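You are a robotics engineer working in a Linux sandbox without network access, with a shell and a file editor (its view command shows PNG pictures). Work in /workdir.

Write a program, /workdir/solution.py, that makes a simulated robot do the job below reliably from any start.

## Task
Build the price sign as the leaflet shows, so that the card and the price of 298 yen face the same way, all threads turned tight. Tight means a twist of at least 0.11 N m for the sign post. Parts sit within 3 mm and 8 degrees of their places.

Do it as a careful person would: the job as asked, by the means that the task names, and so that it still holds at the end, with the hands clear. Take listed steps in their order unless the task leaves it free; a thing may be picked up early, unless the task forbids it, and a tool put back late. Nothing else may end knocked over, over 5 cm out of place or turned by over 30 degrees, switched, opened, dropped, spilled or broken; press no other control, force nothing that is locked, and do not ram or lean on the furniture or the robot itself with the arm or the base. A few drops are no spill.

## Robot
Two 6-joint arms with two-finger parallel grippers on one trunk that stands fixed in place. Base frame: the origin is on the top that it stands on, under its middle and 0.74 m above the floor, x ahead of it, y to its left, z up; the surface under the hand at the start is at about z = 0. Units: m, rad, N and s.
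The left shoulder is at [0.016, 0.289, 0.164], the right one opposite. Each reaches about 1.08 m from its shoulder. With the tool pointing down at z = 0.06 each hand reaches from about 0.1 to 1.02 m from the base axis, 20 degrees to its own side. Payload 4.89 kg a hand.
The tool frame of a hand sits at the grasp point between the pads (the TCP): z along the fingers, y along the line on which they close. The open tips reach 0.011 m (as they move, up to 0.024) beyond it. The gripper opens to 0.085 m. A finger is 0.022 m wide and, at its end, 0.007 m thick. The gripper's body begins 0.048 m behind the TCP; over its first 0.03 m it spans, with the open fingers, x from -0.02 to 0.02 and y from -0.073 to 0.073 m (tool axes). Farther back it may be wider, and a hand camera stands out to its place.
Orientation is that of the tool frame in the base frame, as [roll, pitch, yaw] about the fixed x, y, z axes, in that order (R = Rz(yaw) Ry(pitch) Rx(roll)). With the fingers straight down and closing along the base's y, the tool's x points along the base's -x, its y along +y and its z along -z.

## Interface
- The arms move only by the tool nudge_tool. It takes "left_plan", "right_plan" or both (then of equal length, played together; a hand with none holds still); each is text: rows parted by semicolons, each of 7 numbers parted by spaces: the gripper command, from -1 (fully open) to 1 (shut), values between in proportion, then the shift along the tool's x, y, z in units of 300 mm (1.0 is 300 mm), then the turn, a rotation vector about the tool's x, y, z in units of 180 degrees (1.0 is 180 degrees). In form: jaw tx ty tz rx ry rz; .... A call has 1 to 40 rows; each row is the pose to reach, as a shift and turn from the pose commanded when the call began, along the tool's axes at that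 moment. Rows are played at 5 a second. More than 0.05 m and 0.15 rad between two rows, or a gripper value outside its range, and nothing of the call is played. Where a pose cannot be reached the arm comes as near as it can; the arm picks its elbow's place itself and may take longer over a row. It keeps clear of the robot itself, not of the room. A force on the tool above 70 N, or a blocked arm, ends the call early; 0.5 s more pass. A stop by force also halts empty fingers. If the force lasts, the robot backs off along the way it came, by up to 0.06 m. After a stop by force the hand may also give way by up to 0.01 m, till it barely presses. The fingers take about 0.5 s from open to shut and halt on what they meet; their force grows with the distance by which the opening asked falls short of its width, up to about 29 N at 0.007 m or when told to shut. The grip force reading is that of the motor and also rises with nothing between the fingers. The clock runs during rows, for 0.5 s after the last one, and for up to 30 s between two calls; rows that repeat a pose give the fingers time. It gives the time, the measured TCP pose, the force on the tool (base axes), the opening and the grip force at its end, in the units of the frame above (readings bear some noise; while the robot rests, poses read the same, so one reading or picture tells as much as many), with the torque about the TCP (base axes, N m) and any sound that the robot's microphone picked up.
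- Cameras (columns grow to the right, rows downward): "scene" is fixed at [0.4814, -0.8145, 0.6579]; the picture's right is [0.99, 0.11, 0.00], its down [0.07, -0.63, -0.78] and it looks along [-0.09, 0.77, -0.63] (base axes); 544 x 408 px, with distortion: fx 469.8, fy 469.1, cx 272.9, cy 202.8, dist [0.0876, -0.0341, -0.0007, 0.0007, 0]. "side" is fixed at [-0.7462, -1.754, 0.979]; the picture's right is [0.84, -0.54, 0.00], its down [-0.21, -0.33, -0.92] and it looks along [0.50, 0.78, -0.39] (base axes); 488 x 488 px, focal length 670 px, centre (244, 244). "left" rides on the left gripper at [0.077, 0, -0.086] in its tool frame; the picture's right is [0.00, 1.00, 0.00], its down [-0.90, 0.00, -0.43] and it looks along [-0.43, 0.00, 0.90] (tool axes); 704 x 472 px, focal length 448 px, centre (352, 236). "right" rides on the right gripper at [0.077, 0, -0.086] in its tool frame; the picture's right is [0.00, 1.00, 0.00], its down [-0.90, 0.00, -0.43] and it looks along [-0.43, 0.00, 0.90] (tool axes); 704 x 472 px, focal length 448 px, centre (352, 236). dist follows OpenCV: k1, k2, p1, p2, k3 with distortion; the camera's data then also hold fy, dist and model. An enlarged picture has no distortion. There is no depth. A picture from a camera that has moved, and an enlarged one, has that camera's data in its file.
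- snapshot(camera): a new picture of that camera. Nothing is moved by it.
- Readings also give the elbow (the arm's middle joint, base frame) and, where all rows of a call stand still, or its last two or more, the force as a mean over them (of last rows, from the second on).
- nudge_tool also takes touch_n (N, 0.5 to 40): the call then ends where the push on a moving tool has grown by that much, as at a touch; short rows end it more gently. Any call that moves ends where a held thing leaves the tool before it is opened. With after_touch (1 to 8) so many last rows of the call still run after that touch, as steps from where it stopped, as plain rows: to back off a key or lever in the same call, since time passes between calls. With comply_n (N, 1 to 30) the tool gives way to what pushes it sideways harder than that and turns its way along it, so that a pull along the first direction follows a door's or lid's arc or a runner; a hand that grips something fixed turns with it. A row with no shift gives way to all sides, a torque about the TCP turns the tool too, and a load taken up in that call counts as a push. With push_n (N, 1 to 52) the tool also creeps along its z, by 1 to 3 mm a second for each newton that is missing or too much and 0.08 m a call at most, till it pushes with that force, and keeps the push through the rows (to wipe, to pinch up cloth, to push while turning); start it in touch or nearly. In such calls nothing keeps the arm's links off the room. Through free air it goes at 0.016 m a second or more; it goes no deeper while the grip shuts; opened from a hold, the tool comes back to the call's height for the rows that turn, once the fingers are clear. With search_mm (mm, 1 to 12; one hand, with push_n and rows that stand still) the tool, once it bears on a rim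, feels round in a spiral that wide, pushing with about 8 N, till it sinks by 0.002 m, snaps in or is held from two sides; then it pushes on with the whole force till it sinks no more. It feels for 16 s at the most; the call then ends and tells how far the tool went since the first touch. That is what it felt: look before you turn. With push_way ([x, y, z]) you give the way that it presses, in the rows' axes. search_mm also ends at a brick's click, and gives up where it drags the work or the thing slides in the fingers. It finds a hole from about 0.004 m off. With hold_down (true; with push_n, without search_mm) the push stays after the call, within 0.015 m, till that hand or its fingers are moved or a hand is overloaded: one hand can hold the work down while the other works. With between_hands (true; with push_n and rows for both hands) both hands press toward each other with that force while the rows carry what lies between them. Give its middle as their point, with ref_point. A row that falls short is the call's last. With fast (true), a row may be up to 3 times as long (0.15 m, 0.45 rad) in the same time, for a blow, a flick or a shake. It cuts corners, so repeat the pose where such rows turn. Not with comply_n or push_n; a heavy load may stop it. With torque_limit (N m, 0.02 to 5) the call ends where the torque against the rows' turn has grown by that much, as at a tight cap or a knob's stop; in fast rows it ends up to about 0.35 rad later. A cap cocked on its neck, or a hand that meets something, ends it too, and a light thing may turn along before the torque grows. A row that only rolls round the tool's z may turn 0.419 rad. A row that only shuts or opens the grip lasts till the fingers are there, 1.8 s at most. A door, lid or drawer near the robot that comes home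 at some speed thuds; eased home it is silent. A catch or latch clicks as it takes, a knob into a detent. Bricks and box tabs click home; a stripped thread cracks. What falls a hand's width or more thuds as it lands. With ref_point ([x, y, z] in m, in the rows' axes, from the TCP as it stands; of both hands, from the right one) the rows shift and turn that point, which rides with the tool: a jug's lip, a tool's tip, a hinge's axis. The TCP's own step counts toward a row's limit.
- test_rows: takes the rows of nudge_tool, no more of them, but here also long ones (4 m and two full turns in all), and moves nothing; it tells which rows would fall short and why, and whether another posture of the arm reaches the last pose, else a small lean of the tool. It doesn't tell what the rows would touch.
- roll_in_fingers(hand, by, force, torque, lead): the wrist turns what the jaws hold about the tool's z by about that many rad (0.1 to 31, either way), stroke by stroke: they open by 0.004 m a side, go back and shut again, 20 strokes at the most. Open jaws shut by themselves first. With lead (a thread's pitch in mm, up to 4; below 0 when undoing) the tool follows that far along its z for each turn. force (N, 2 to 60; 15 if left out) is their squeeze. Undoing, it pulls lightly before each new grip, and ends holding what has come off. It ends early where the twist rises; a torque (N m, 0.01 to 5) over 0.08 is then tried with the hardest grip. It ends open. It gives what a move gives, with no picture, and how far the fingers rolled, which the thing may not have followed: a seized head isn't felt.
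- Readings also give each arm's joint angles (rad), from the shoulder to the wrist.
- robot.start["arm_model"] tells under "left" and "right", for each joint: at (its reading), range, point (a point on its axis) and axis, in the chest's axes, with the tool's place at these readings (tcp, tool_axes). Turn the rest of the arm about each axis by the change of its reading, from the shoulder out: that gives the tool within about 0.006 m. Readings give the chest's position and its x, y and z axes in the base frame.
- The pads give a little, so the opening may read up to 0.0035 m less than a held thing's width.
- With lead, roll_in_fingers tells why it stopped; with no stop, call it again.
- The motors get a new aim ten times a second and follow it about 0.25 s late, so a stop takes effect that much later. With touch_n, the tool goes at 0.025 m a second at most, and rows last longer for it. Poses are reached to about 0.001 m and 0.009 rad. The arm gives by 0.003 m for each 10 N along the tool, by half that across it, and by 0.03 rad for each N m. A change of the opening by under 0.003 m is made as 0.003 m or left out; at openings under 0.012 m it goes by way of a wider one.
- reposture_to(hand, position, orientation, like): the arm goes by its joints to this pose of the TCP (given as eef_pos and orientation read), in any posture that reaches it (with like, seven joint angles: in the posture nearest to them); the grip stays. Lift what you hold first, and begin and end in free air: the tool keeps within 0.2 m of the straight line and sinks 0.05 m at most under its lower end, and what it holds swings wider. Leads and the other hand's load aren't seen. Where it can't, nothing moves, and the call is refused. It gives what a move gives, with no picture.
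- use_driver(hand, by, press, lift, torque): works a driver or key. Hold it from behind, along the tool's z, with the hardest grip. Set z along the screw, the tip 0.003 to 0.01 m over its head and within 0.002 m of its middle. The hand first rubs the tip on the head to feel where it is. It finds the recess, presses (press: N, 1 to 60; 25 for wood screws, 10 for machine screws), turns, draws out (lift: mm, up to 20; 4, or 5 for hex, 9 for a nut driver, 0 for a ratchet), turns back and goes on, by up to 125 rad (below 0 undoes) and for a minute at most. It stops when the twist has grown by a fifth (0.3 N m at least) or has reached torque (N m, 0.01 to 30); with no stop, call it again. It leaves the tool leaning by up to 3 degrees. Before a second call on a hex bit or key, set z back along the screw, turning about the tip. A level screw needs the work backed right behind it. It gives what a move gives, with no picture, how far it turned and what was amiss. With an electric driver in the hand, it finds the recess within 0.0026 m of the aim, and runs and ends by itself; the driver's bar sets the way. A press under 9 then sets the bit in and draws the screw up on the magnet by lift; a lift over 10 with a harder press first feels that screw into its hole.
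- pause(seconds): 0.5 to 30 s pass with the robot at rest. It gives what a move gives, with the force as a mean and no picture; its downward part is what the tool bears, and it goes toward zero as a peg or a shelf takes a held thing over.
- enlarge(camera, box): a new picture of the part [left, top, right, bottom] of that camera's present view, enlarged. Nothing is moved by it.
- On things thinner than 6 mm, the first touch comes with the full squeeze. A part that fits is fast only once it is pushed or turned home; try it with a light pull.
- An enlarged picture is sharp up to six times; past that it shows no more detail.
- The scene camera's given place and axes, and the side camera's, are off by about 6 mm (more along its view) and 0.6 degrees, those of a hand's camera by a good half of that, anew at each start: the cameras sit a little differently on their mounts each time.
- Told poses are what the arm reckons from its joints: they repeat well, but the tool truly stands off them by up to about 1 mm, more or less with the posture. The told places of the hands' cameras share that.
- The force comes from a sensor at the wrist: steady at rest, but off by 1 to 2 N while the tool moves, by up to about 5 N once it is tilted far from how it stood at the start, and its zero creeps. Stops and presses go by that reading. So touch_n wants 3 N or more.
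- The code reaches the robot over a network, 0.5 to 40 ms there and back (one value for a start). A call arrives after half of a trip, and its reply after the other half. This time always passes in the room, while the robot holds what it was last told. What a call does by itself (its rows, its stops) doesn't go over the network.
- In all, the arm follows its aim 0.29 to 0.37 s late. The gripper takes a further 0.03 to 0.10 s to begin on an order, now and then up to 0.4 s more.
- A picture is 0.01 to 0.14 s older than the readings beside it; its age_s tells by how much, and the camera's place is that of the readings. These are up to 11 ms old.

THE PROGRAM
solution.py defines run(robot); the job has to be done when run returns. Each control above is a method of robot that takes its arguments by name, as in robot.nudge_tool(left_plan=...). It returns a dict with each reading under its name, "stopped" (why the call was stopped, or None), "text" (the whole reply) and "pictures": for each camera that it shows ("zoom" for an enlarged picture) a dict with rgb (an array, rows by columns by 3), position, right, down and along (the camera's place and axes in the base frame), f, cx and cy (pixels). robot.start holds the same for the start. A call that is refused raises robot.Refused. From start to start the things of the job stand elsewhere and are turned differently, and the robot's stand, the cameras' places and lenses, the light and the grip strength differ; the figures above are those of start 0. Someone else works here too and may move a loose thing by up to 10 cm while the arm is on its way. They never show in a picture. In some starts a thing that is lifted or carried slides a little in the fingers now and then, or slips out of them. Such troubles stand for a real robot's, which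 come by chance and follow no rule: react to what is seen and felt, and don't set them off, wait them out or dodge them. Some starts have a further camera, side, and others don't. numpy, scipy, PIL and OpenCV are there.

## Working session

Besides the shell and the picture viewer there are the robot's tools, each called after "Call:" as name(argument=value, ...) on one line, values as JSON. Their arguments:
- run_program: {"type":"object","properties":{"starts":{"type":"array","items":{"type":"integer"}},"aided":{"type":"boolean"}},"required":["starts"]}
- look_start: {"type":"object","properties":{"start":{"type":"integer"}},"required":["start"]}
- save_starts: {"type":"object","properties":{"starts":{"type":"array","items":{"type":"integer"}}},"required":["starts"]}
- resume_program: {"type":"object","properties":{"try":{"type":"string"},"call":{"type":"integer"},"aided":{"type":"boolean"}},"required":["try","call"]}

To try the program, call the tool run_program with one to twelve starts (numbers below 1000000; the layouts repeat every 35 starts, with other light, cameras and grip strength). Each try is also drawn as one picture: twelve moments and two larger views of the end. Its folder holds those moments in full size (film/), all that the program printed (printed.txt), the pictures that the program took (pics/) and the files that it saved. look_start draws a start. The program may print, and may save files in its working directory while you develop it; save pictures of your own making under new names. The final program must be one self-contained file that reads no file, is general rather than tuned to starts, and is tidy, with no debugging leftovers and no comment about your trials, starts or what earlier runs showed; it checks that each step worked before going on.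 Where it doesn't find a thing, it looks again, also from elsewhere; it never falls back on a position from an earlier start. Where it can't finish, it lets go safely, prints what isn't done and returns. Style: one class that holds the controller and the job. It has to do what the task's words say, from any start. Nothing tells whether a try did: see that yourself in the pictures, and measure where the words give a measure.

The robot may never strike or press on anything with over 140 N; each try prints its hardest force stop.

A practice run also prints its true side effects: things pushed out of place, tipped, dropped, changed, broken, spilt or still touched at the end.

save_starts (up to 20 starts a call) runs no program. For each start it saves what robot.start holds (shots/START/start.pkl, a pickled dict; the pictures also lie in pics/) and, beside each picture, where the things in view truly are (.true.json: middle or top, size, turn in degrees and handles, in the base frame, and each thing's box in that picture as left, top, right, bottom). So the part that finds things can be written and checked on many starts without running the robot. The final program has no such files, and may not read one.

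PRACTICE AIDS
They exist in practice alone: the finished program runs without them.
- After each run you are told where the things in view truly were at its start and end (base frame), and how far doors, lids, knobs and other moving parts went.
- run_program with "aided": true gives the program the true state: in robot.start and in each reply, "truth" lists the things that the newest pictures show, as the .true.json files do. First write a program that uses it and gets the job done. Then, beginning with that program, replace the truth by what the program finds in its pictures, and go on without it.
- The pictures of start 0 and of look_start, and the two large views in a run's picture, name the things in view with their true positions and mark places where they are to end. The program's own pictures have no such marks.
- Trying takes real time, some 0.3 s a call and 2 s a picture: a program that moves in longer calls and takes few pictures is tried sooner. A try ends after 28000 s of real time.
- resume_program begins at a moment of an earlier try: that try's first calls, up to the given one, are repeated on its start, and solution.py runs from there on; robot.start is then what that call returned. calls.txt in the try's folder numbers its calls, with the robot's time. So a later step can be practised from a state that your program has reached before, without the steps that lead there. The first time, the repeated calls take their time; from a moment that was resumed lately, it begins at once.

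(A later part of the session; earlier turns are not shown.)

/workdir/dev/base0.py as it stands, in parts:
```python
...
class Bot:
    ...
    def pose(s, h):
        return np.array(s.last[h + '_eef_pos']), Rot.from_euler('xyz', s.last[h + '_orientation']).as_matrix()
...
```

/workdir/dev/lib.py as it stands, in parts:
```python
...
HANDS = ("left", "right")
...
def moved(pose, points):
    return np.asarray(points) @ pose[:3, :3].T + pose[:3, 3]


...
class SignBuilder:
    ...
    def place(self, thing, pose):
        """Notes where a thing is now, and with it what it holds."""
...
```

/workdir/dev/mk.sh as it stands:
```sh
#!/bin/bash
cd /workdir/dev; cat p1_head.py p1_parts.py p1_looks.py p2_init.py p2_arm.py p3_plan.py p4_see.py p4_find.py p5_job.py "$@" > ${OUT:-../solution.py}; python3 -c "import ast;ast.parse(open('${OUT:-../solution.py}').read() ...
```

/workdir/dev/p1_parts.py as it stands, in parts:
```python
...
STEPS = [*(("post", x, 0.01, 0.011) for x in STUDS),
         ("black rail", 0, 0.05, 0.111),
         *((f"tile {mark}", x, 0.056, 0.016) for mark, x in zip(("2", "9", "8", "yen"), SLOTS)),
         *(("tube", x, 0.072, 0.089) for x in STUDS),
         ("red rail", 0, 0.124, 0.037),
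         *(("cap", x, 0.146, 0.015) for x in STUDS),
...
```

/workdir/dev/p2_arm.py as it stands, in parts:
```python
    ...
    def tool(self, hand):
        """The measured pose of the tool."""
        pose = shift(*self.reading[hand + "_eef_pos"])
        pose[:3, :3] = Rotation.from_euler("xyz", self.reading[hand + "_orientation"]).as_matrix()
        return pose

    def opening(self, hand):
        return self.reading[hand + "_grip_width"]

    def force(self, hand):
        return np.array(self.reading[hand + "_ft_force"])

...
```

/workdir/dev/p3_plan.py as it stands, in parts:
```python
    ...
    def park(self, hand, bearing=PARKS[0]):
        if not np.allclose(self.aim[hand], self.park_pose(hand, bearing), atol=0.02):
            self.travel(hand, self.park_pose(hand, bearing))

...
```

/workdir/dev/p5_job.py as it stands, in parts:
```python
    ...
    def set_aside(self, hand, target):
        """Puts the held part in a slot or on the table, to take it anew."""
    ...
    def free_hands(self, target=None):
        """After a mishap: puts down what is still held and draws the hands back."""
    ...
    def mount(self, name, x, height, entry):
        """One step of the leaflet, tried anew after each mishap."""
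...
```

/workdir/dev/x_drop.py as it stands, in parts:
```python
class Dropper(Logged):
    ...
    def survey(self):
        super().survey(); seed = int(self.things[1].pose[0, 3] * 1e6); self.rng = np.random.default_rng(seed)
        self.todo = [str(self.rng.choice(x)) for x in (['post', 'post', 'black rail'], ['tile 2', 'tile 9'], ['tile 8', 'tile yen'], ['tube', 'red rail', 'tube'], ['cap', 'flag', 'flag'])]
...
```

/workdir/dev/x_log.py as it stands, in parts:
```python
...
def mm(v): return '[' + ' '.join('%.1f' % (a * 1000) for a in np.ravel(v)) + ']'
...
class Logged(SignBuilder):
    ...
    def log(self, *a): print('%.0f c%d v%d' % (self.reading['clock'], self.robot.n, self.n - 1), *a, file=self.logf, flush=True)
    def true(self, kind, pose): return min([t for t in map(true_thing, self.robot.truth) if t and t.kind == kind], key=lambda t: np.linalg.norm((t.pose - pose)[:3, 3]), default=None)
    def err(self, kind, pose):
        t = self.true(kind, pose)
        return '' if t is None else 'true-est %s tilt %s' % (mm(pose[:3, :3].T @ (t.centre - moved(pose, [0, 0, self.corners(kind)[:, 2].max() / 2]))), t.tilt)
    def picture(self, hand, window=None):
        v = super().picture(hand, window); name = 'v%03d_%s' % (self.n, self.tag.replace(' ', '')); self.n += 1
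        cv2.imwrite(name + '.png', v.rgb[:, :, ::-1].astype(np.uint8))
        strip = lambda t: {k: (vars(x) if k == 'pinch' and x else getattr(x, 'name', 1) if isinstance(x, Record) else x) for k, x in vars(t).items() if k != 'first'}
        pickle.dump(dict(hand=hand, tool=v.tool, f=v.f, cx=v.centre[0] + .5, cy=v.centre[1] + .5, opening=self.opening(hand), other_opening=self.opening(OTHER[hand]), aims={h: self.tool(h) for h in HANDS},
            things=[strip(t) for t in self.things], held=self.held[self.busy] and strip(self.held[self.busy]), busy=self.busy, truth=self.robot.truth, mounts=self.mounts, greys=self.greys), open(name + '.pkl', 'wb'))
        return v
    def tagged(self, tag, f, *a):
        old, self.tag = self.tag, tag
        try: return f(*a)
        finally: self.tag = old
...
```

```bash
cd /workdir/dev; cat > x_card.py <<'EOF'
class Finished(Exception): pass
class Cards(Logged):
    left = 0
    def put(self, hand, place):
        if place.holder is not self.sign: return super().put(hand, place)
        self.log('RECOVERED', self.err(self.held[hand].kind, self.held[hand].pose))
        if not self.left:
            self.set_aside(hand, None); raise Finished
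        self.left -= 1; self.armed = True
        return super().put(hand, place)
    def state(self, tag):
        self.log('  ' + tag, ' '.join('%s %s F%s o%.1f' % (h[0], mm(self.tool(h)[:3, 3]), self.force(h).round(0).tolist(), self.opening(h) * 1000) for h in HANDS))
    def scoop(self, card):
        self.log('SCOOP', card.pose[:3, 3].round(3), card.pose[2, :3].round(2), 'read', card.is_read)
        hand = self.tagged('scoop', super().scoop, card); self.state('scooped'); self.picture(hand); self.log('  held', self.err('card', card.pose)); return hand
    def carry_plan(self, card):
        t = time.process_time()
        try: out = super().carry_plan(card)
        finally: self.log('  carryplan %.0fs' % (time.process_time() - t))
        return out
    def lay_on_rack(self, card):
        self.log('LAY'); inner = self.robot.r; outer = self
        def nudge(**k):
            both = 'left_plan' in k and 'right_plan' in k
            if both: outer.state('before')
            out = inner.nudge_tool(**k); outer.robot.n += 1
            if both:
                outer.reading = out; outer.state('after'); outer.log('  text', str(out['stopped'])[:200])
                s = inner.snapshot(camera='scene'); outer.robot.truth = s.get('truth') or []
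                cv2.imwrite('lay%03d.png' % outer.n, s['pictures']['scene']['rgb'][:, :, ::-1].astype(np.uint8)); t = outer.true('card', card.pose); t and outer.log('  true card', t.centre.round(3), t.tilt)
            return out
        self.robot.nudge_tool = nudge
        try: self.tagged('lay', super().lay_on_rack, card)
        finally: del self.robot.nudge_tool
        self.log('  laid', moved(card.pose, [0, 0, 0.045]).round(3))
    def build(self):
        self.survey(); self.todo = []; self.left = 2
        try: self.mount(*STEPS[-2])
        except Finished: pass
        except self.mishaps as m: self.log('TROUBLE gave up', m); self.free_hands()
        for hand in HANDS: self.park(hand)
Logged = Cards
EOF
./mk.sh x_log.py x_drop.py x_card.py; cat p3_plan.py; cat lg2.sh
```

```text
    # ------------------------------------------------------------------ keeping clear

    @staticmethod
    def corners(kind, spacing=0.03):
        """Points all over the boxes that hold a part."""
        points = []
        for *middle, a, b, c, _ in SHAPES[kind]:
            spans = [np.linspace(-half, half, 2 + int(2 * half / spacing)) for half in (a, b, c)]
            points += [np.add(middle, point) for point in product(*spans)]
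        return np.array(points)

    @staticmethod
    def distance_to(thing, points):
        """How far each point lies outside the thing."""
        solids = SHAPES[thing.kind]
        local = np.abs(((points - thing.pose[:3, 3]) @ thing.pose[:3, :3])[:, None] - solids[:, :3])
        out = local - solids[:, 3:6]
        to_drum = np.hypot(local[..., 0], local[..., 1]) - solids[:, 3]
        out[..., :2] = np.where(solids[:, 6:] > 0, np.stack([to_drum, np.full_like(to_drum, -1)], -1), out[..., :2])
        return (np.linalg.norm(np.maximum(out, 0), axis=2) + np.minimum(out.max(2), 0)).min(1)

    def room_gap(self, spheres, but=None):
        """The least distance from the spheres to the things on the table."""
        gap = 1.0
        for thing in self.things:
            reach = np.linalg.norm(spheres[:, :3] - thing.pose[:3, 3], axis=1).min()
            if thing is not but and reach < (0.45 if thing.kind == "leaflet" else 0.25):
                spare = 0.012 if thing.kind == "leaflet" else 0.0
                gap = min(gap, (self.distance_to(thing, spheres[:, :3]) - spheres[:, 3]).min() - spare)
        return gap

    def work_gap(self, hand, tool, opening, other_tool, but):
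        """The room to spare for a hand at work on a part; below 0, the pose will not do."""
        body = self.body_gap(hand, tool, opening, other_tool)
        if body < -0.03:
            return body
        spheres = np.vstack([self.hand_shape(tool, opening), self.arm_shape(hand, tool).far])
        height = spheres[:, 2] - spheres[:, 3]
        return min(body, self.room_gap(spheres, but) - 0.003, height.min() + 0.02, height[FINGER_BEADS:].min() - 0.008)

    def travel_gaps(self, hand, tool):
        """The room around the arm and its load: to the robot, to the things, and to the table."""
        part = self.held[hand]
        opening = part.pinch.width if part else max(self.opening(hand), (1 - self.jaw[hand]) / 2 * FULL_OPENING)
        body = self.body_gap(hand, tool, opening)
        if body <= -1:
            return np.full(3, -1.0)
        arm = self.arm_shape(hand, tool)
        spheres = np.vstack([self.hand_shape(tool, opening), arm.far, arm.middle])
        if part:
            load = np.pad(moved(tool @ part.grip, self.corners(part.kind)), ((0, 0), (0, 1)))
            other = self.arm_shape(OTHER[hand], self.aim[OTHER[hand]])
            body = min(body, self.gap_between(load, np.vstack([TRUNK, arm.near, other.near])) - 0.015)
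            spheres = np.vstack([spheres, load])
        return np.array([body, self.room_gap(spheres, part), (spheres[:, 2] - spheres[:, 3]).min()])

    def way_up(self, hand, pose, height, slack):
        """Key poses from this one to the height, first back or aside if the arm's own base or its reach calls for it."""
        floor = np.minimum(self.travel_gaps(hand, pose), (0, 0.015, 0)) - (slack, 0.003, 0.003)
        outward = unit((pose[:3, 3] - ARM_BASE * MIRROR[hand]) * [1, 1, 0])
        steps = [moved(turn(z=angle), outward * far) for far in (0.06, 0.14) for angle in (0, 0.7, -0.7, 1.4, -1.4, np.pi)]
        for step in [np.zeros(3), -0.06 * pose[:3, 2], *steps, *(step + 0.05 * UP for step in steps)]:
            aside = shift(*step) @ pose
            keys = [pose, aside, self.at_height(aside, max(height, aside[2, 3]))]
            if self.travel_gaps(hand, keys[2])[0] > -0.035 and all(
                    (self.travel_gaps(hand, between) >= floor).all() for between in self.through(keys, 0.02)):
                return keys
        return None

    def through(self, keys, step):
        legs = [self.line(a, b, step) for a, b in zip(keys, keys[1:]) if not np.allclose(a, b, atol=1e-4)]
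        return [pose for leg in legs for pose in leg]

    def route(self, hand, start, goal, slack):
        """Poses that rise, cross over clear of the robot and the things, and sink to the goal."""
        base, step = ARM_BASE * MIRROR[hand], 0.035 if self.held[hand] else 0.045
        spin = wrapped(heading(goal @ turn(z=np.pi / 2)) - heading(start @ turn(z=np.pi / 2)))
        for height in LEVELS:
            up, down = self.way_up(hand, start, height, slack), self.way_up(hand, goal, height, slack)
            if up is None or down is None:
                continue
            ends = np.minimum(self.travel_gaps(hand, up[-1]), self.travel_gaps(hand, down[-1]))
            floor = (max(min(ends[0], 0), -0.02) - slack, 0.05 - 2 * slack if self.held[hand] else 0.025, 0.11)
            for pivot, extra in product((None, base, base - [0.15, 0, 0]), (0, -np.sign(spin) * 2 * np.pi)):
                across = self.line(up[-1], down[-1], step, spin + extra, pivot)
                if all((self.travel_gaps(hand, pose) >= floor).all() for pose in across):
                    return self.through(up, step) + across + self.through(down[::-1], step)
        return None

    def way_to(self, hand, goal):
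        """Poses of a clear route, by way of a pose ahead of the arm if there is no direct one; None if there is none."""
        detours = [[]] + [[self.park_pose(hand, bearing)] for bearing in (0.9, 0.3, -0.4)]
        for slack in (0.003, 0.015):
            if all(any(self.way_up(hand, end, height, slack) for height in LEVELS) for end in (self.aim[hand], goal)):
                for stops in detours:
                    keys = [self.aim[hand], *stops, goal]
                    legs = [self.route(hand, a, b, slack) for a, b in zip(keys, keys[1:])]
                    if None not in legs:
                        return sum(legs, [])
        return None

    def travel(self, hand, goal):
        poses = self.way_to(hand, goal)
        if poses is None:
            raise Trouble(f"the {hand} arm finds no way there")
        self.follow(hand, poses)

    @contextmanager
    def supposing(self, *parts):
        """Lets a plan change what is known of the hands and these parts, and takes it all back."""
        aim, held, states = dict(self.aim), dict(self.held), [dict(vars(part)) for part in parts]
        try:
            yield
        finally:
            self.aim, self.held = aim, held
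            for part, state in zip(parts, states):
                vars(part).update(state)

    def suppose_parked(self, hand, bearing):
        """Goes on planning as if way had been made for the hand."""
        if self.body_gap(OTHER[hand], self.park_pose(OTHER[hand], bearing), FULL_OPENING) < 0.01:
            self.aim[hand] = self.park_pose(hand, 0.3)
        self.aim[OTHER[hand]] = self.park_pose(OTHER[hand], bearing)

    @staticmethod
    def park_pose(hand, bearing):
        place = (ARM_BASE * [1, 1, 0] + 0.42 * np.array([np.cos(bearing), np.sin(bearing), 1])) * MIRROR[hand]
        return flat(*place, bearing * MIRROR[hand][1]) @ DOWN

    def best_park(self, hand, poses):
        """The nearest bearing at which the other arm leaves this one room at these poses."""
        gaps = [min(self.body_gap(hand, pose, 0, self.park_pose(OTHER[hand], bearing)) for pose in poses) for bearing in PARKS]
        return next(bearing for bearing, gap in zip(PARKS, gaps) if gap > min(0.04, max(gaps) - 0.002))

    def park(self, hand, bearing=PARKS[0]):
        if not np.allclose(self.aim[hand], self.park_pose(hand, bearing), atol=0.02):
            self.travel(hand, self.park_pose(hand, bearing))

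    def make_way(self, hand, bearing):
        """Parks the other arm so that this one has room; this one draws back first if it is in the way of that."""
        if self.body_gap(OTHER[hand], self.park_pose(OTHER[hand], bearing), FULL_OPENING) < 0.01:
            self.travel(hand, self.park_pose(hand, 0.3))
        self.park(OTHER[hand], bearing)
        self.busy = hand

    # ------------------------------------------------------------------ choosing grips

    @staticmethod
    def stand_off(grasp):
        """The pose from which a part is looked at and approached."""
        return shift(z=0.03) @ grasp @ shift(z=-0.085)

    def grasp_gap(self, way, part, other_tool):
        gap = 1.0
        for pose in (way.tool, shift(z=0.03) @ way.tool, self.stand_off(way.tool)):
            gap = min(gap, self.work_gap(way.hand, pose, way.pinch.opening, other_tool, part))
            if gap < -0.03 or gap < 0 and self.room_gap(self.hand_shape(pose, way.pinch.opening), part) < 0:
                return -1.0
        return gap

    def placing(self, hand, part, hold, goal, turns, other_tool=None):
        """The turn of the goal that suits a part that is held like this best, and the room to spare with it."""
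        opening = min(hold.pinch.width + 0.014, hold.pinch.opening)

        def rating(angle):
            tool = goal @ turn(z=angle) @ inverse(hold.grip)
            if tool[2, 2] > -0.4:
                return -1.0, angle, -1.0
            gap = min(self.work_gap(hand, shift(z=rise) @ tool, opening, other_tool, part) for rise in (0, 0.04, 0.12))
            roll = abs(self.arm_shape(hand, tool).roll) if gap > -0.03 else np.pi
            return min(gap, 0.012) - 0.001 * roll, angle, gap
        return max(map(rating, turns))[1:]

    def finger_tips(self, tool, opening):
        return moved(tool, list(product((-0.011, 0.011), (-opening / 2, opening / 2), [self.tip_reach(opening)])))

    def within(self, part, tool, width):
        """The tool's pose in the part, drawn back till the finger tips pass neither its underside nor the side it lies on;
        a fallen rail is held by its upper half, so that it can be tipped over."""
        outline, up = self.corners(part.kind), part.pose[2, :3]
        side = np.argmax(np.abs(up))
        under = 0.0005 if part.kind == "tile" else 0.0125 if part.kind in RAILS and not stands(part.pose) else 0.002
        for axis, spare in ((UP, 0.002), (np.eye(3)[side] * np.sign(up[side]), under)):
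            tool = shift(*axis * max((outline @ axis).min() + spare - (self.finger_tips(tool, width) @ axis).min(), 0)) @ tool
        return tool

    def grasps(self, part):
        """The ways to take a part, the plainest first."""
        ways, is_standing = [], stands(part.pose)
        for rank, hold in enumerate(PINCHES[part.kind][:1 if is_standing else None]):
            yaws = ROUND if part.kind in ROUND_KINDS and is_standing else (0, np.pi)
            for place, yaw, tilt in product(hold.places, yaws, TILTS if is_standing else ALL_TILTS):
                in_part = hold.frame @ shift(place) @ turn(z=yaw) @ turn(y=tilt) @ DOWN @ shift(z=-PINCH_DEPTH)
                if (part.pose @ in_part)[2, 2] > -0.4 or abs((part.pose @ in_part)[2, 1]) > 0.6:
                    continue
                drawn_back = self.within(part, in_part, hold.width)
                tool, palm = part.pose @ drawn_back, self.hand_shape(part.pose @ drawn_back, hold.width)[-6:]
                bite = -self.distance_to(part, moved(tool, [(x, 0, self.tip_reach(hold.width) - 0.002) for x in (-0.009, 0, 0.009)]))
                misses = sum(np.allclose(tool, miss, atol=0.3) and apart(tool, miss) < 0.03 for miss in self.misses)
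                if misses > 1 or (self.distance_to(part, palm[:, :3]) < palm[:, 3] - 0.002).any() or not is_standing and (
                        bite.max() < -0.001 or self.finger_tips(tool, hold.opening)[:, 2].min() < -0.001 or part.kind == "post" and hold.mounts):
                    continue
                cost = np.arccos(-tool[2, 2].clip(-1, 1)) + 12 * abs(place) + 0.5 * misses
                if not is_standing:
                    can_stand, *can_lie = [(rest @ in_part)[2, 2] < -0.55 for rest in (np.eye(4), *LAID[part.kind])]
                    cost += 1.5 * (not can_stand) * (2 - any(can_lie)) + abs(tool[2, 1]) + 0.1 * rank
                for hand in HANDS:
                    if arm := self.arm_shape(hand, tool):
                        ways.append(Record(hand=hand, tool=tool, grip=inverse(drawn_back), pinch=hold, mounts=hold.mounts and place == 0,
                                           cost=cost + 0.04 * abs(arm.roll) + 0.1 * (hand != self.busy)))
        return sorted(ways, key=lambda way: way.cost)

    def rated_grasps(self, part, goal):
        """The ways to take a part that leave room for the hand, the best first; direct ones also mount it."""
        waiting = []
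        for way in self.grasps(part):
            while waiting and waiting[0].rating <= way.cost:
                yield waiting.pop(0)
            way.park = self.best_park(way.hand, [way.tool, self.stand_off(way.tool)])
            other_tool = self.park_pose(OTHER[way.hand], way.park)
            way.gap = self.grasp_gap(way, part, other_tool)
            if way.gap > -0.02:
                way.turn, room = self.placing(way.hand, part, way, goal, TURNS[part.kind], other_tool) if way.mounts else (0, -1)
                way.direct = room > 0
                way.rating = (way.cost + 0.7 * (not way.direct) + 0.08 * PARKS.index(way.park)
                              + 30 * max(0.008 - way.gap, 0) + 400 * np.clip(-way.gap, 0, 0.01))
                waiting = sorted(waiting + [way], key=lambda other: other.rating)
        yield from waiting

    def choose_grasp(self, part, target, stops, tries, least_gap):
        """The best way to take the part that the arm can follow through to the target, with so many stopovers at most."""
        goal = self.pose_of(target)
        for way in islice(self.rated_grasps(part, goal), tries):
            if way.gap < least_gap or not (stops or way.direct):
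                continue
            with self.supposing(part):
                hand = way.hand
                self.suppose_parked(hand, way.park)
                if self.way_to(hand, self.stand_off(way.tool)):
                    self.held[hand], self.aim[hand] = part, shift(z=0.03) @ way.tool
                    part.grip, part.pinch = way.grip, way.pinch
                    if (self.way_to(hand, self.lookout(hand, goal @ turn(z=way.turn), target.entry)) if way.direct
                            else stops == np.inf or self.stopover(hand, target, stops - 1)):
                        return way
        return None

    @staticmethod
    def pose_of(place):
        return place.holder.pose @ place.seat if place.holder else place.seat

    def the(self, kind):
        return next(thing for thing in self.things if thing.kind == kind)

    def empty_slots(self, part):
        """The places that hold a tile or the card upright and are not taken."""
        rack = self.the(f"{part.kind} rack")
        slots = [Record(holder=rack, seat=shift(x, 0, 0.006), entry=0.014) for x in (RACK_SLOTS if part.kind == "tile" else [0])]
        slots += [Record(holder=self.sign, seat=shift(x, 0, 0.056), entry=0.016) for x in SLOTS if part.kind == "tile"]
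        return [Record(**{**vars(slot), "seat": slot.seat @ turn(z=yaw)}) for slot in slots for yaw in (0, np.pi)
                if all(apart(other.pose, self.pose_of(slot)) > 0.02 for other in self.things if other.kind == part.kind and other is not part)]

    def free_spots(self, hand, part, rests):
        """The places where the held part can be let go in one of these poses, with it or the finger tips on the table;
        the roomy and handy ones first."""
        rests = [shift(z=max(0.001 - self.finger_tips(rest @ inverse(part.grip), part.pinch.width)[:, 2].min(), 0)) @ rest
                 for rest in rests if (rest @ inverse(part.grip))[2, 2] < -0.4]
        middle, base = self.corners(part.kind).mean(0), shift(*ARM_BASE * MIRROR[hand])
        spots = [flat(x, y, 0, yaw) @ shift(*-moved(rest, middle)[:2]) @ rest for rest in rests
                 for x, y, yaw in product(np.arange(0.16, 0.53, 0.04), np.arange(-0.4, 0.5, 0.04), ROUND[::3])]
        spots.sort(key=lambda spot: abs(apart(spot, base) - 0.42) + 0.5 * apart(spot, self.aim[hand]))
        outline = self.corners(part.kind)
        for least, most in ((0.04, np.inf), (0.02, 0.04)):
            for spot in spots:
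                if least < self.room_gap(np.pad(moved(spot, outline), ((0, 0), (0, 1))), part) <= most:
                    yield Record(holder=None, seat=spot, entry=0.0)

    def stopover(self, hand, target, stops):
        """A place where the held part can be put down to be taken anew, standing or, with one more stop, lying; or None."""
        part = self.held[hand]
        choices = [(0, self.empty_slots(part) if part.kind in LEANING else self.free_spots(hand, part, [np.eye(4)]))]
        if part.kind in (*RAILS, "card") and part.grip[2, 2] > -0.4:
            choices, target = [(0, self.free_spots(hand, part, TIPPED[part.pinch.width]))], None
        elif stops and part.kind in LAID:
            choices.append((1, self.free_spots(hand, part, LAID[part.kind])))
        for stops, places in choices:
            roomy = (place for place in places if self.placing(hand, part, part, self.pose_of(place), [0])[1] > (0 if place.holder else 0.008))
            for place in islice(roomy, 20):
                over = shift(z=place.entry + 0.05) @ self.pose_of(place) @ inverse(part.grip)
                with self.supposing(part):
                    self.held[hand], self.aim[hand] = None, over
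                    part.pose = self.pose_of(place) if place.holder else resting(part.kind, place.seat)[0]
                    leads_on = target is None or self.choose_grasp(part, target, stops, 2 + stops, 0.003)
                if leads_on and self.way_to(hand, over):
                    return place
        return None
#!/bin/bash
for d in /workdir/runs/$1*; do echo "== $(basename $d)"; grep -E "TROUBLE|FAIL|DONE|SOUGHT|NOTSEEN|ASIDE|force on|${2:-zzzz}" $d/log.txt | cut -d' ' -f2- | sed -E 's/; looking again//; s/; the commanded.*//; s/\[[^]]*\] ->/->/; s/the (left|right) arm did not get there/NGT/;s/\(stopped in row [0-9]+ \([a-z]* hand\)://; s/true-est/te/; s/^c[0-9]+ //; s/ on None//; s/TROUBLE/!/' | cut -c1-${W:-115} | uniq | head -${N:-30}; done
```

```bash
cd /workdir/dev; cat p4_find.py
```

```text
    # ------------------------------------------------------------------ finding things

    def shows(self, view, tint):
        """For each pixel of the picture, whether it has this colour."""
        if not view.masks:
            colours = cv2.GaussianBlur(view.rgb, (0, 0), 0.7) / self.greys[view.hand]
            sparse = colours[::4, ::4]
            greys = sparse[(sparse.min(2) > 0.5) & (np.ptp(sparse, axis=2) < 0.08)]
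            colours /= np.median(greys) if len(greys) else 1.0
            measures = np.dstack([self.tint(colours, "red"), self.tint(colours, "yellow"), colours.mean(2)])
            view.masks = {name: cv2.inRange(measures, *limits) for name, limits in COLOURS.items()}
        return view.masks[tint].astype(np.float32) / 255

    def colour_map(self, views, tint, xs, ys, height, things):
        """For each cell of a level grid, the share of the pictures in which it has this colour."""
        grid = np.stack([*np.meshgrid(xs, ys), np.full((len(ys), len(xs)), height)], -1)
        coarse, votes, voters = grid[2::4, 2::4], 0.01, 0.1
        for view in views:
            seen = self.in_sight(view, coarse.reshape(-1, 3), things, tint).reshape(coarse.shape[:2])
            seen = cv2.resize(seen.astype(np.float32), grid.shape[1::-1]) > 0.99
            pixels = self.project(view, grid).clip(-9, 999).astype(np.float32)
            votes = votes + seen * cv2.remap(self.shows(view, tint), pixels, None, cv2.INTER_LINEAR)
            voters = voters + seen
        return (votes / voters).astype(np.float32)

    def candidates(self, views, kind, cue, rest, area, things):
        """Poses in the area at which a patch of colour has the shape of this piece of the thing, with their scores."""
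        tint, _, first = cue
        middle = moved(rest, first).mean(0)
        pieces = [moved(rest, corners) - middle for name, is_body, corners in looks(kind, rest) if name == tint and is_body or corners is first]
        pieces = [corners for corners in pieces if corners[:, 2].min() < 0.005]
        xs, ys = (np.arange(low, high, CELL) for low, high in zip(*area))
        colour = self.colour_map(views, tint, xs, ys, middle[2], things)
        radius = np.hypot(*np.vstack(pieces)[:, :2].T).max()
        size, count = int(radius / CELL) + 6, 1 if kind in ROUND_KINDS and stands(rest) else 12 + int(radius / 0.002)
        best, yaws = np.full(colour.shape, -1.0), np.zeros(colour.shape)
        for yaw in np.linspace(-np.pi, 0, count, endpoint=False):
            inside = np.zeros((2 * size + 1,) * 2, np.float32)
            for corners in pieces:
                cells = moved(turn(z=yaw), corners)[:, :2] / CELL + size
                cv2.fillConvexPoly(inside, cv2.convexHull(np.round(cells * 16).astype(np.int32)), 1.0, shift=4)
            around = cv2.dilate(inside, np.ones((9, 9))) - cv2.dilate(inside, np.ones((3, 3)))
            score = cv2.filter2D(colour, -1, inside / inside.sum() - 1.3 * around / around.sum(), borderType=0)
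            yaws[score > best], best = yaw, np.maximum(best, score)
        peaks = np.argwhere((best >= cv2.dilate(best, np.ones((11, 11)))) & (best > max(0.12, best.max() / 3)))
        for row, column in sorted(peaks, key=lambda cell: -best[tuple(cell)]):
            centre = np.array([[xs[column], ys[row], middle[2]]])
            if all(self.distance_to(thing, centre)[0] > 0.003 for thing in things):
                yield flat(*centre[0, :2], 0, yaws[row, column]) @ shift(*-middle[:2]) @ rest, best[row, column]

    def search(self, views, kind, rest, area, but, most):
        """The fits of those things of this kind in the area that are not known yet, the surest first."""
        known, found = [thing for thing in self.things if but is None or but not in (thing, thing.holder)], []
        cues = looks(kind, rest)[:2 if kind == "tube" else 1]
        for pose, score in chain(*(islice(self.candidates(views, kind, cue, rest, area, known), most) for cue in cues)):
            shown = [view for view in views if self.in_sight(view, moved(pose, cues[0][2]), []).any()]
            fit = self.locate_on_table(shown, kind, pose, 0.008, 0.006 if kind in ROUND_KINDS else 0.012, but)
            fit.score, outline = score, moved(fit.pose, self.corners(kind))
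            base = np.array([[*outline.mean(0)[:2], outline[:, 2].min() + 0.003]])
            is_free = not stands(rest) or all(self.distance_to(thing, base)[0] > 0 for thing in known)
            if fit.count > 20 and is_free and all(apart(fit.pose, other.pose) > 0.015 for other in found):
                found.append(fit)
        return sorted(found, key=lambda fit: -fit.share - fit.score / 2)

    # ------------------------------------------------------------------ looking about

    def vantages(self, hand, points, facing, before=(), but=None):
        """Rated poses of the tool from which the hand sees the points, unlike the views before; the best first."""
        options, middle = [], points.mean(0)
        for lean, azimuth, distance in product((0.1, 0.45, 0.75, 1.0), ROUND, (0.32, 0.42, 0.52)):
            ray = moved(turn(z=azimuth) @ turn(y=lean), UP)
            eye = middle + distance * ray
            tool = flat(*eye, azimuth + np.pi) @ turn(y=0.3 - lean) @ DOWN @ shift(*-CAMERA[:3, 3])
            if self.body_gap(hand, tool, FULL_OPENING) < 0.015:
                continue
            arm = self.arm_shape(hand, tool)
            spheres = np.vstack([self.hand_shape(tool, FULL_OPENING), arm.far, arm.middle])
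            if (spheres[:, 2] - spheres[:, 3]).min() > self.headroom and self.room_gap(spheres) > 0.04:
                view = self.view_from(hand, tool, self.aim[OTHER[hand]], FULL_OPENING)
                rating = 3 * self.in_sight(view, points, [thing for thing in self.things if thing is not but]).mean() + min(ray @ facing, 0.75) - distance
                rating -= 0.1 * apart(tool, self.aim[hand]) + 0.6 * any(np.linalg.norm(self.camera(view)[:3, 3] - eye) < 0.12 for view in before)
                options.append(Record(rating=rating, hand=hand, tool=tool))
        return sorted(options, key=lambda option: -option.rating)

    def go_and_look(self, points, facing=UP, before=(), but=None):
        """Brings the better placed of the empty hands to where it sees the points, and tells which."""
        options = []
        for hand, bearing in product([hand for hand in HANDS if not self.held[hand]], PARKS[:2]):
            with self.supposing():
                self.suppose_parked(hand, bearing)
                options += [(option.rating + 0.1 * (hand == self.busy) + 0.1 * bearing, hand, bearing, option.tool)
                            for option in self.vantages(hand, points, facing, before, but)[:4]]
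        for _, hand, bearing, tool in sorted(options, key=lambda option: -option[0]):
            self.set_opening(hand, FULL_OPENING)
            with self.supposing():
                self.suppose_parked(hand, bearing)
                if not self.way_to(hand, tool):
                    continue
            self.make_way(hand, bearing)
            self.travel(hand, tool)
            return hand
        raise Trouble("no hand gets a view of the place")

    def more_views(self, views, near):
        """Adds views of the table, one at a time: of the places least seen so far, from that point outward."""
        spots = np.array([(x, y, 0.015) for x in np.arange(-0.13, 0.6, 0.03) for y in np.arange(-0.62, 0.6, 0.03)])
        bases = np.array([ARM_BASE, ARM_BASE * MIRROR["left"], (0, 0, 0)])
        free = np.linalg.norm((spots[:, None] - bases)[..., :2], axis=2).min(1) > 0.095
        spots = spots[np.all([free] + [self.distance_to(thing, spots) > 0.01 for thing in self.things], 0)]
        cost = np.linalg.norm((spots - near)[:, :2], axis=1)
        for _ in range(10):
            seen = sum(self.in_sight(view, spots, self.things) * 1.0 for view in views)
            spot = spots[np.argmin(cost + 0.35 * seen)]
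            patch = np.linalg.norm(spots - spot, axis=1) < 0.07
            cost[patch] += 0.2
            views.append(self.picture(self.go_and_look(spots[patch], UP, views)))
            yield

    def add(self, kind, pose, holder=None, entry=0.0):
        """Notes a thing; a part that comes on a holder has its home there."""
        seat = holder and inverse(holder.pose) @ pose
        home = holder and Record(holder=holder, seat=seat, entry=entry)
        self.things.append(Record(kind=kind, name=kind, pose=pose, holder=holder, seat=seat, home=home, grip=None, pinch=None, is_read=True))
        return self.things[-1]

    def place(self, thing, pose):
        """Notes where a thing is now, and with it what it holds."""
        thing.pose = pose
        for part in self.things:
            if part.holder is thing:
                part.pose = pose @ part.seat
        if thing.holder:
            thing.seat = inverse(thing.holder.pose) @ pose
            if thing.home and thing.home.holder is thing.holder and stands(pose):
                thing.home.seat = thing.seat

    def look_down(self, hand):
        """Pictures of the hand's half of the table from above; they also tell how its camera sits."""
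        views, fingers, side = [], [], MIRROR[hand][1]
        for x, y, yaw in SURVEY:
            self.travel(hand, flat(x, y * side, 0.52, yaw * side) @ turn(y=CAMERA_TILT) @ DOWN @ shift(*-CAMERA[:3, 3]))
            views.append(self.picture(hand))
            fingers += [self.picture(hand, window) for window in FINGER_WINDOWS if len(views) < 3]
        if not self.calibrate(hand, views + fingers):
            raise Trouble(f"the {hand} camera does not show its fingers as it should")
        self.park(hand)
        return views

    def on_pegs(self, views):
        """The fits of those posts on the peg block that are not known yet, the surest first."""
        seats = [self.the("peg block").pose @ shift(x, 0, 0.012) for x in PEGS]
        fits = [self.locate_on_table(views, "post", seat, 0.002, 0.004) for seat in seats
                if all(apart(seat, thing.pose) > 0.02 for thing in self.things if thing.kind == "post")]
        return sorted((fit for fit in fits if fit.count > 20), key=lambda fit: -fit.share)

    def survey(self):
        """Finds everything on the table and reads the tiles and the card."""
        for hand in HANDS:
            self.go(hand, self.at_height(self.aim[hand], 0.4))
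        self.park("left")
        views, found = self.look_down("right") + self.look_down("left"), {}
        for kind, count in STOCK.items():
            for _ in range(count):
                for _ in chain([None], self.more_views(views, np.array([0.3, 0, 0]))):
                    area = FAR_SIDE if kind == "leaflet" else TABLE
                    fits = self.on_pegs(views) if kind == "post" else self.search(views, kind, np.eye(4), area, None, 40)
                    if fits and fits[0].share > (0.4 if kind == "leaflet" else SURE):
                        break
                else:
                    raise Trouble(f"a {kind} is nowhere to be seen")
                found[kind] = self.add(kind, fits[0].pose, found["peg block"] if kind == "post" else None, 0.014)
        self.sign, self.headroom = found["foot"], 0.12
        tiles = [self.add("tile", found["tile rack"].pose @ shift(x, 0, 0.006), found["tile rack"], 0.014) for x in RACK_SLOTS]
        self.read(tiles)
        self.read([self.add("card", found["card rack"].pose @ shift(z=0.006), found["card rack"], 0.014)])
        for tile, index in zip(tiles, linear_sum_assignment([-self.likeness(tile.print) for tile in tiles])[1]):
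            tile.name = f"tile {MARKS[index]}"

    def read(self, parts):
        """Looks at flat parts that stand in a row, or at a part that has fallen, till it is known which way each faces."""
        unread, before = list(parts), []
        front, read_face = (UP, self.read_slots) if parts[0].kind in RAILS else ((0, -1, 0), self.read_print)
        for part in parts:
            part.is_read = False
        for _ in range(6):
            points = np.vstack([moved(part.pose, PRINTS[part.kind][::4, ::4].reshape(-1, 3)) for part in unread])
            before.append(self.close_up(self.go_and_look(points, unread[0].pose[:3, :3] @ front, before), points))
            unread = [part for part in unread if not read_face(before[-1], part)]
            if not unread:
                return
        raise Trouble(f"it cannot be seen which way the {parts[0].kind} faces")

    def read_slots(self, view, rail):
        """Turns the rail's pose over if the side taken for its top has no slots; tells whether the picture shows that side."""
        fitted = Record(kind=rail.kind, pose=self.locate_on_table([view], rail.kind, rail.pose, 0.002, 0.004, rail).pose)
        top = moved(fitted.pose, PRINTS[rail.kind])
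        seen = self.in_sight(view, top.reshape(-1, 3), self.standing_near(rail.pose, rail) + [fitted]).reshape(top.shape[:2]).all(0)
        rail.is_read = seen.sum() > 11
        if rail.is_read:
            rows = self.colours(view, self.project(view, top[:, seen]))[..., 0].mean(1)
            if rows[4:9].min() > 0.9 * min(rows[:3].max(), rows[-3:].max()):
                self.place(rail, rail.pose @ shift(z=0.022) @ turn(x=np.pi))
        return rail.is_read

    def read_print(self, view, part):
        """Notes the print on the face that the picture shows and turns the part's pose to match; tells whether that settles it."""
        fit = self.locate([view], part.kind, part.pose, (0.002, 0.001, 0.0005, 0.01, 0.005, 0.01), 0.003, part)
        face = moved(fit.pose, PRINTS[part.kind])
        if (self.in_sight(view, face.reshape(-1, 3), self.standing_near(part.pose, part)).mean() < 0.85
                or moved(inverse(part.pose), self.camera(view)[:3, 3])[1] > 0):
            return False
        colours = self.colours(view, self.project(view, face))
        part.print = np.clip(3 - 4 * colours[..., 1] / np.percentile(colours[..., 1], 85), 0, 1)
        if part.print.mean() < 0.04:
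            self.place(part, part.pose @ turn(z=np.pi))
            return part.pose[2, 1] > 0.3
        if part.kind == "card":
            # The golden croquettes are pictured left of the text.
            yellow, part.is_read = self.tint(colours, "yellow"), True
            is_upright = yellow[:, :9].mean() > yellow[:, -9:].mean()
        else:
            likeness = self.likeness(part.print)
            part.is_read = likeness.max() > 0.7 and part.name in ("tile", f"tile {MARKS[likeness.argmax()]}")
            is_upright = part.print[:12].mean() > 0.04 or likeness.max() > 0.5
        if not is_upright:
            self.place(part, self.upended(part))
        return part.is_read or not is_upright

    def upended(self, part):
        """The pose of a flat part with its top and bottom edges changed over."""
        return part.pose @ shift(z=self.corners(part.kind)[:, 2].max()) @ turn(y=np.pi)

    @staticmethod
    def likeness(face):
        """How well the print on a tile's face agrees with each of the marks."""
        sample = cv2.resize(face[2:30, 4:21].astype(np.float32), GLYPHS.shape[:0:-1], interpolation=cv2.INTER_AREA)
        sample, *glyphs = (unit(pattern.ravel() - pattern.mean()) for pattern in (sample, *GLYPHS))
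        return np.array(glyphs) @ sample

    def confirm(self, views, holder):
        """Tells whether the pictures show the holder and its load about where they were, and notes just where."""
        fit = self.locate_with_load(views, holder, (0.002, 0.002, 0, 0, 0, 0.02), 0.005)
        if fit.share > 0.5 and fit.worst > 0.3 and fit.doubt[:2].max() < 0.001:
            self.place(holder, fit.pose)
            return True
        return False

    def track(self, views, holder):
        """Tells whether the pictures show the holder, where it was or at a new place."""
        last = holder.pose
        if self.confirm(views, holder):
            return True
        for fit in self.search(views, holder.kind, np.eye(4), (last[:2, 3] - 0.28, last[:2, 3] + 0.28), holder, 14)[:3]:
            self.place(holder, fit.pose @ turn(z=np.pi * (fit.pose[:3, 0] @ last[:3, 0] < 0)))
            if self.confirm(views, holder):
                return True
        self.place(holder, last)
        return False

    def seek_holder(self, holder, views):
        for _ in chain([None], self.more_views(views, holder.pose[:3, 3].copy())):
            if views and self.track(views, holder):
                return
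        raise Trouble(f"the {holder.name} is nowhere to be seen")

    def oddness(self, thing, pose):
        """How much speaks against the thing resting at this pose: some if it would float, all if it would cut into something."""
        points = moved(pose, self.corners(thing.kind, 0.003))
        points = points[self.distance_to(Record(kind=thing.kind, pose=pose), points) < 0.0003]
        gaps = np.min([self.distance_to(other, points) for other in self.things if other is not thing], 0)
        least = min(gaps.min(), points[:, 2].min())
        return 1.0 if least < -0.003 or (gaps < -0.0015).mean() > 0.015 else 0.25 * (least > 0.003)

    def sightings(self, views, thing, places, radius):
        """Fits of a lost part: at these places, or near where it was, standing or fallen over; each with its holder."""
        for place in places:
            for rise in [0] if thing.kind in LEANING else np.arange(0, place.entry + 0.004, 0.008):
                fit = self.locate_seated(views, thing, shift(z=rise) @ self.pose_of(place))
                fit.holder, fit.rating = place.holder, fit.share + 0.05 - rise
                yield fit
            for cocked in COCKED.get(thing.kind, ()):
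                freedom = 0.004, 0.0007, 0.002, 0.03, 0.08, 0.02
                fit = self.locate(views, thing.kind, self.pose_of(place) @ cocked, freedom, 0.006, thing, shift(z=0.02))
                fit.holder, fit.rating = None, fit.share
                yield fit
        area = np.clip(thing.pose[:2, 3] + [[-radius], [radius]], *TABLE)
        rests = [np.eye(4)] * (thing.kind != "card") + [turn(z=yaw) @ rest for rest in FALLEN.get(thing.kind, ()) for yaw in (0, np.pi)]
        for rest, level in product(rests, (0, 0.011, 0.02)):
            for level_fit in self.search(views, thing.kind, shift(z=level) @ rest, area, thing, 4 if stands(rest) else 2):
                fits = [level_fit]
                if (not stands(rest) or thing.kind in RAILS) and len(views) > 1:
                    fits.append(self.locate_on_table(views, thing.kind, level_fit.pose, 0.005, 0.008, thing, 0.005))
                for fit in fits:
                    fit.holder, fit.rating = None, fit.share - 0.06 * (fit is not level_fit) + min(level_fit.score - 0.3, 0)
                    fit.rating -= self.oddness(thing, fit.pose)
                    yield fit

    def seek(self, thing, places=()):
        """Finds a part that is not where it was thought to be, and makes sure of it from a second side."""
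        views, checked = [], []
        places = [place for place in places if apart(self.pose_of(place), thing.pose) < 0.25]
        for holder in dict.fromkeys(place.holder for place in places):
            self.seek_holder(holder, views)
        explorer = self.more_views(views, thing.pose[:3, 3].copy())
        for _ in range(12):
            fits = [fit for fit in self.sightings(views, thing, places, 0.15 + 0.04 * len(views)) if fit.count > 25] if views else []
            fit = max(fits, key=lambda fit: fit.rating, default=None)
            if fit and fit.rating > 0.35:
                points = moved(fit.pose, self.corners(thing.kind))
                witnesses = sum(self.in_sight(view, points, self.standing_near(fit.pose, thing)).mean() > 0.5 for view in views)
                if fit.rating > SURE and witnesses > 1:
                    thing.holder = fit.holder
                    return self.place(thing, fit.pose)
                if sum(np.linalg.norm(points.mean(0) - spot) < 0.04 for spot in checked) < 2:
                    checked.append(points.mean(0))
                    views.append(self.picture(self.go_and_look(points + 0.003 * UP, UP, views, thing)))
                    continue
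            next(explorer, None)
        raise Trouble(f"the {thing.name} is nowhere to be seen")
```

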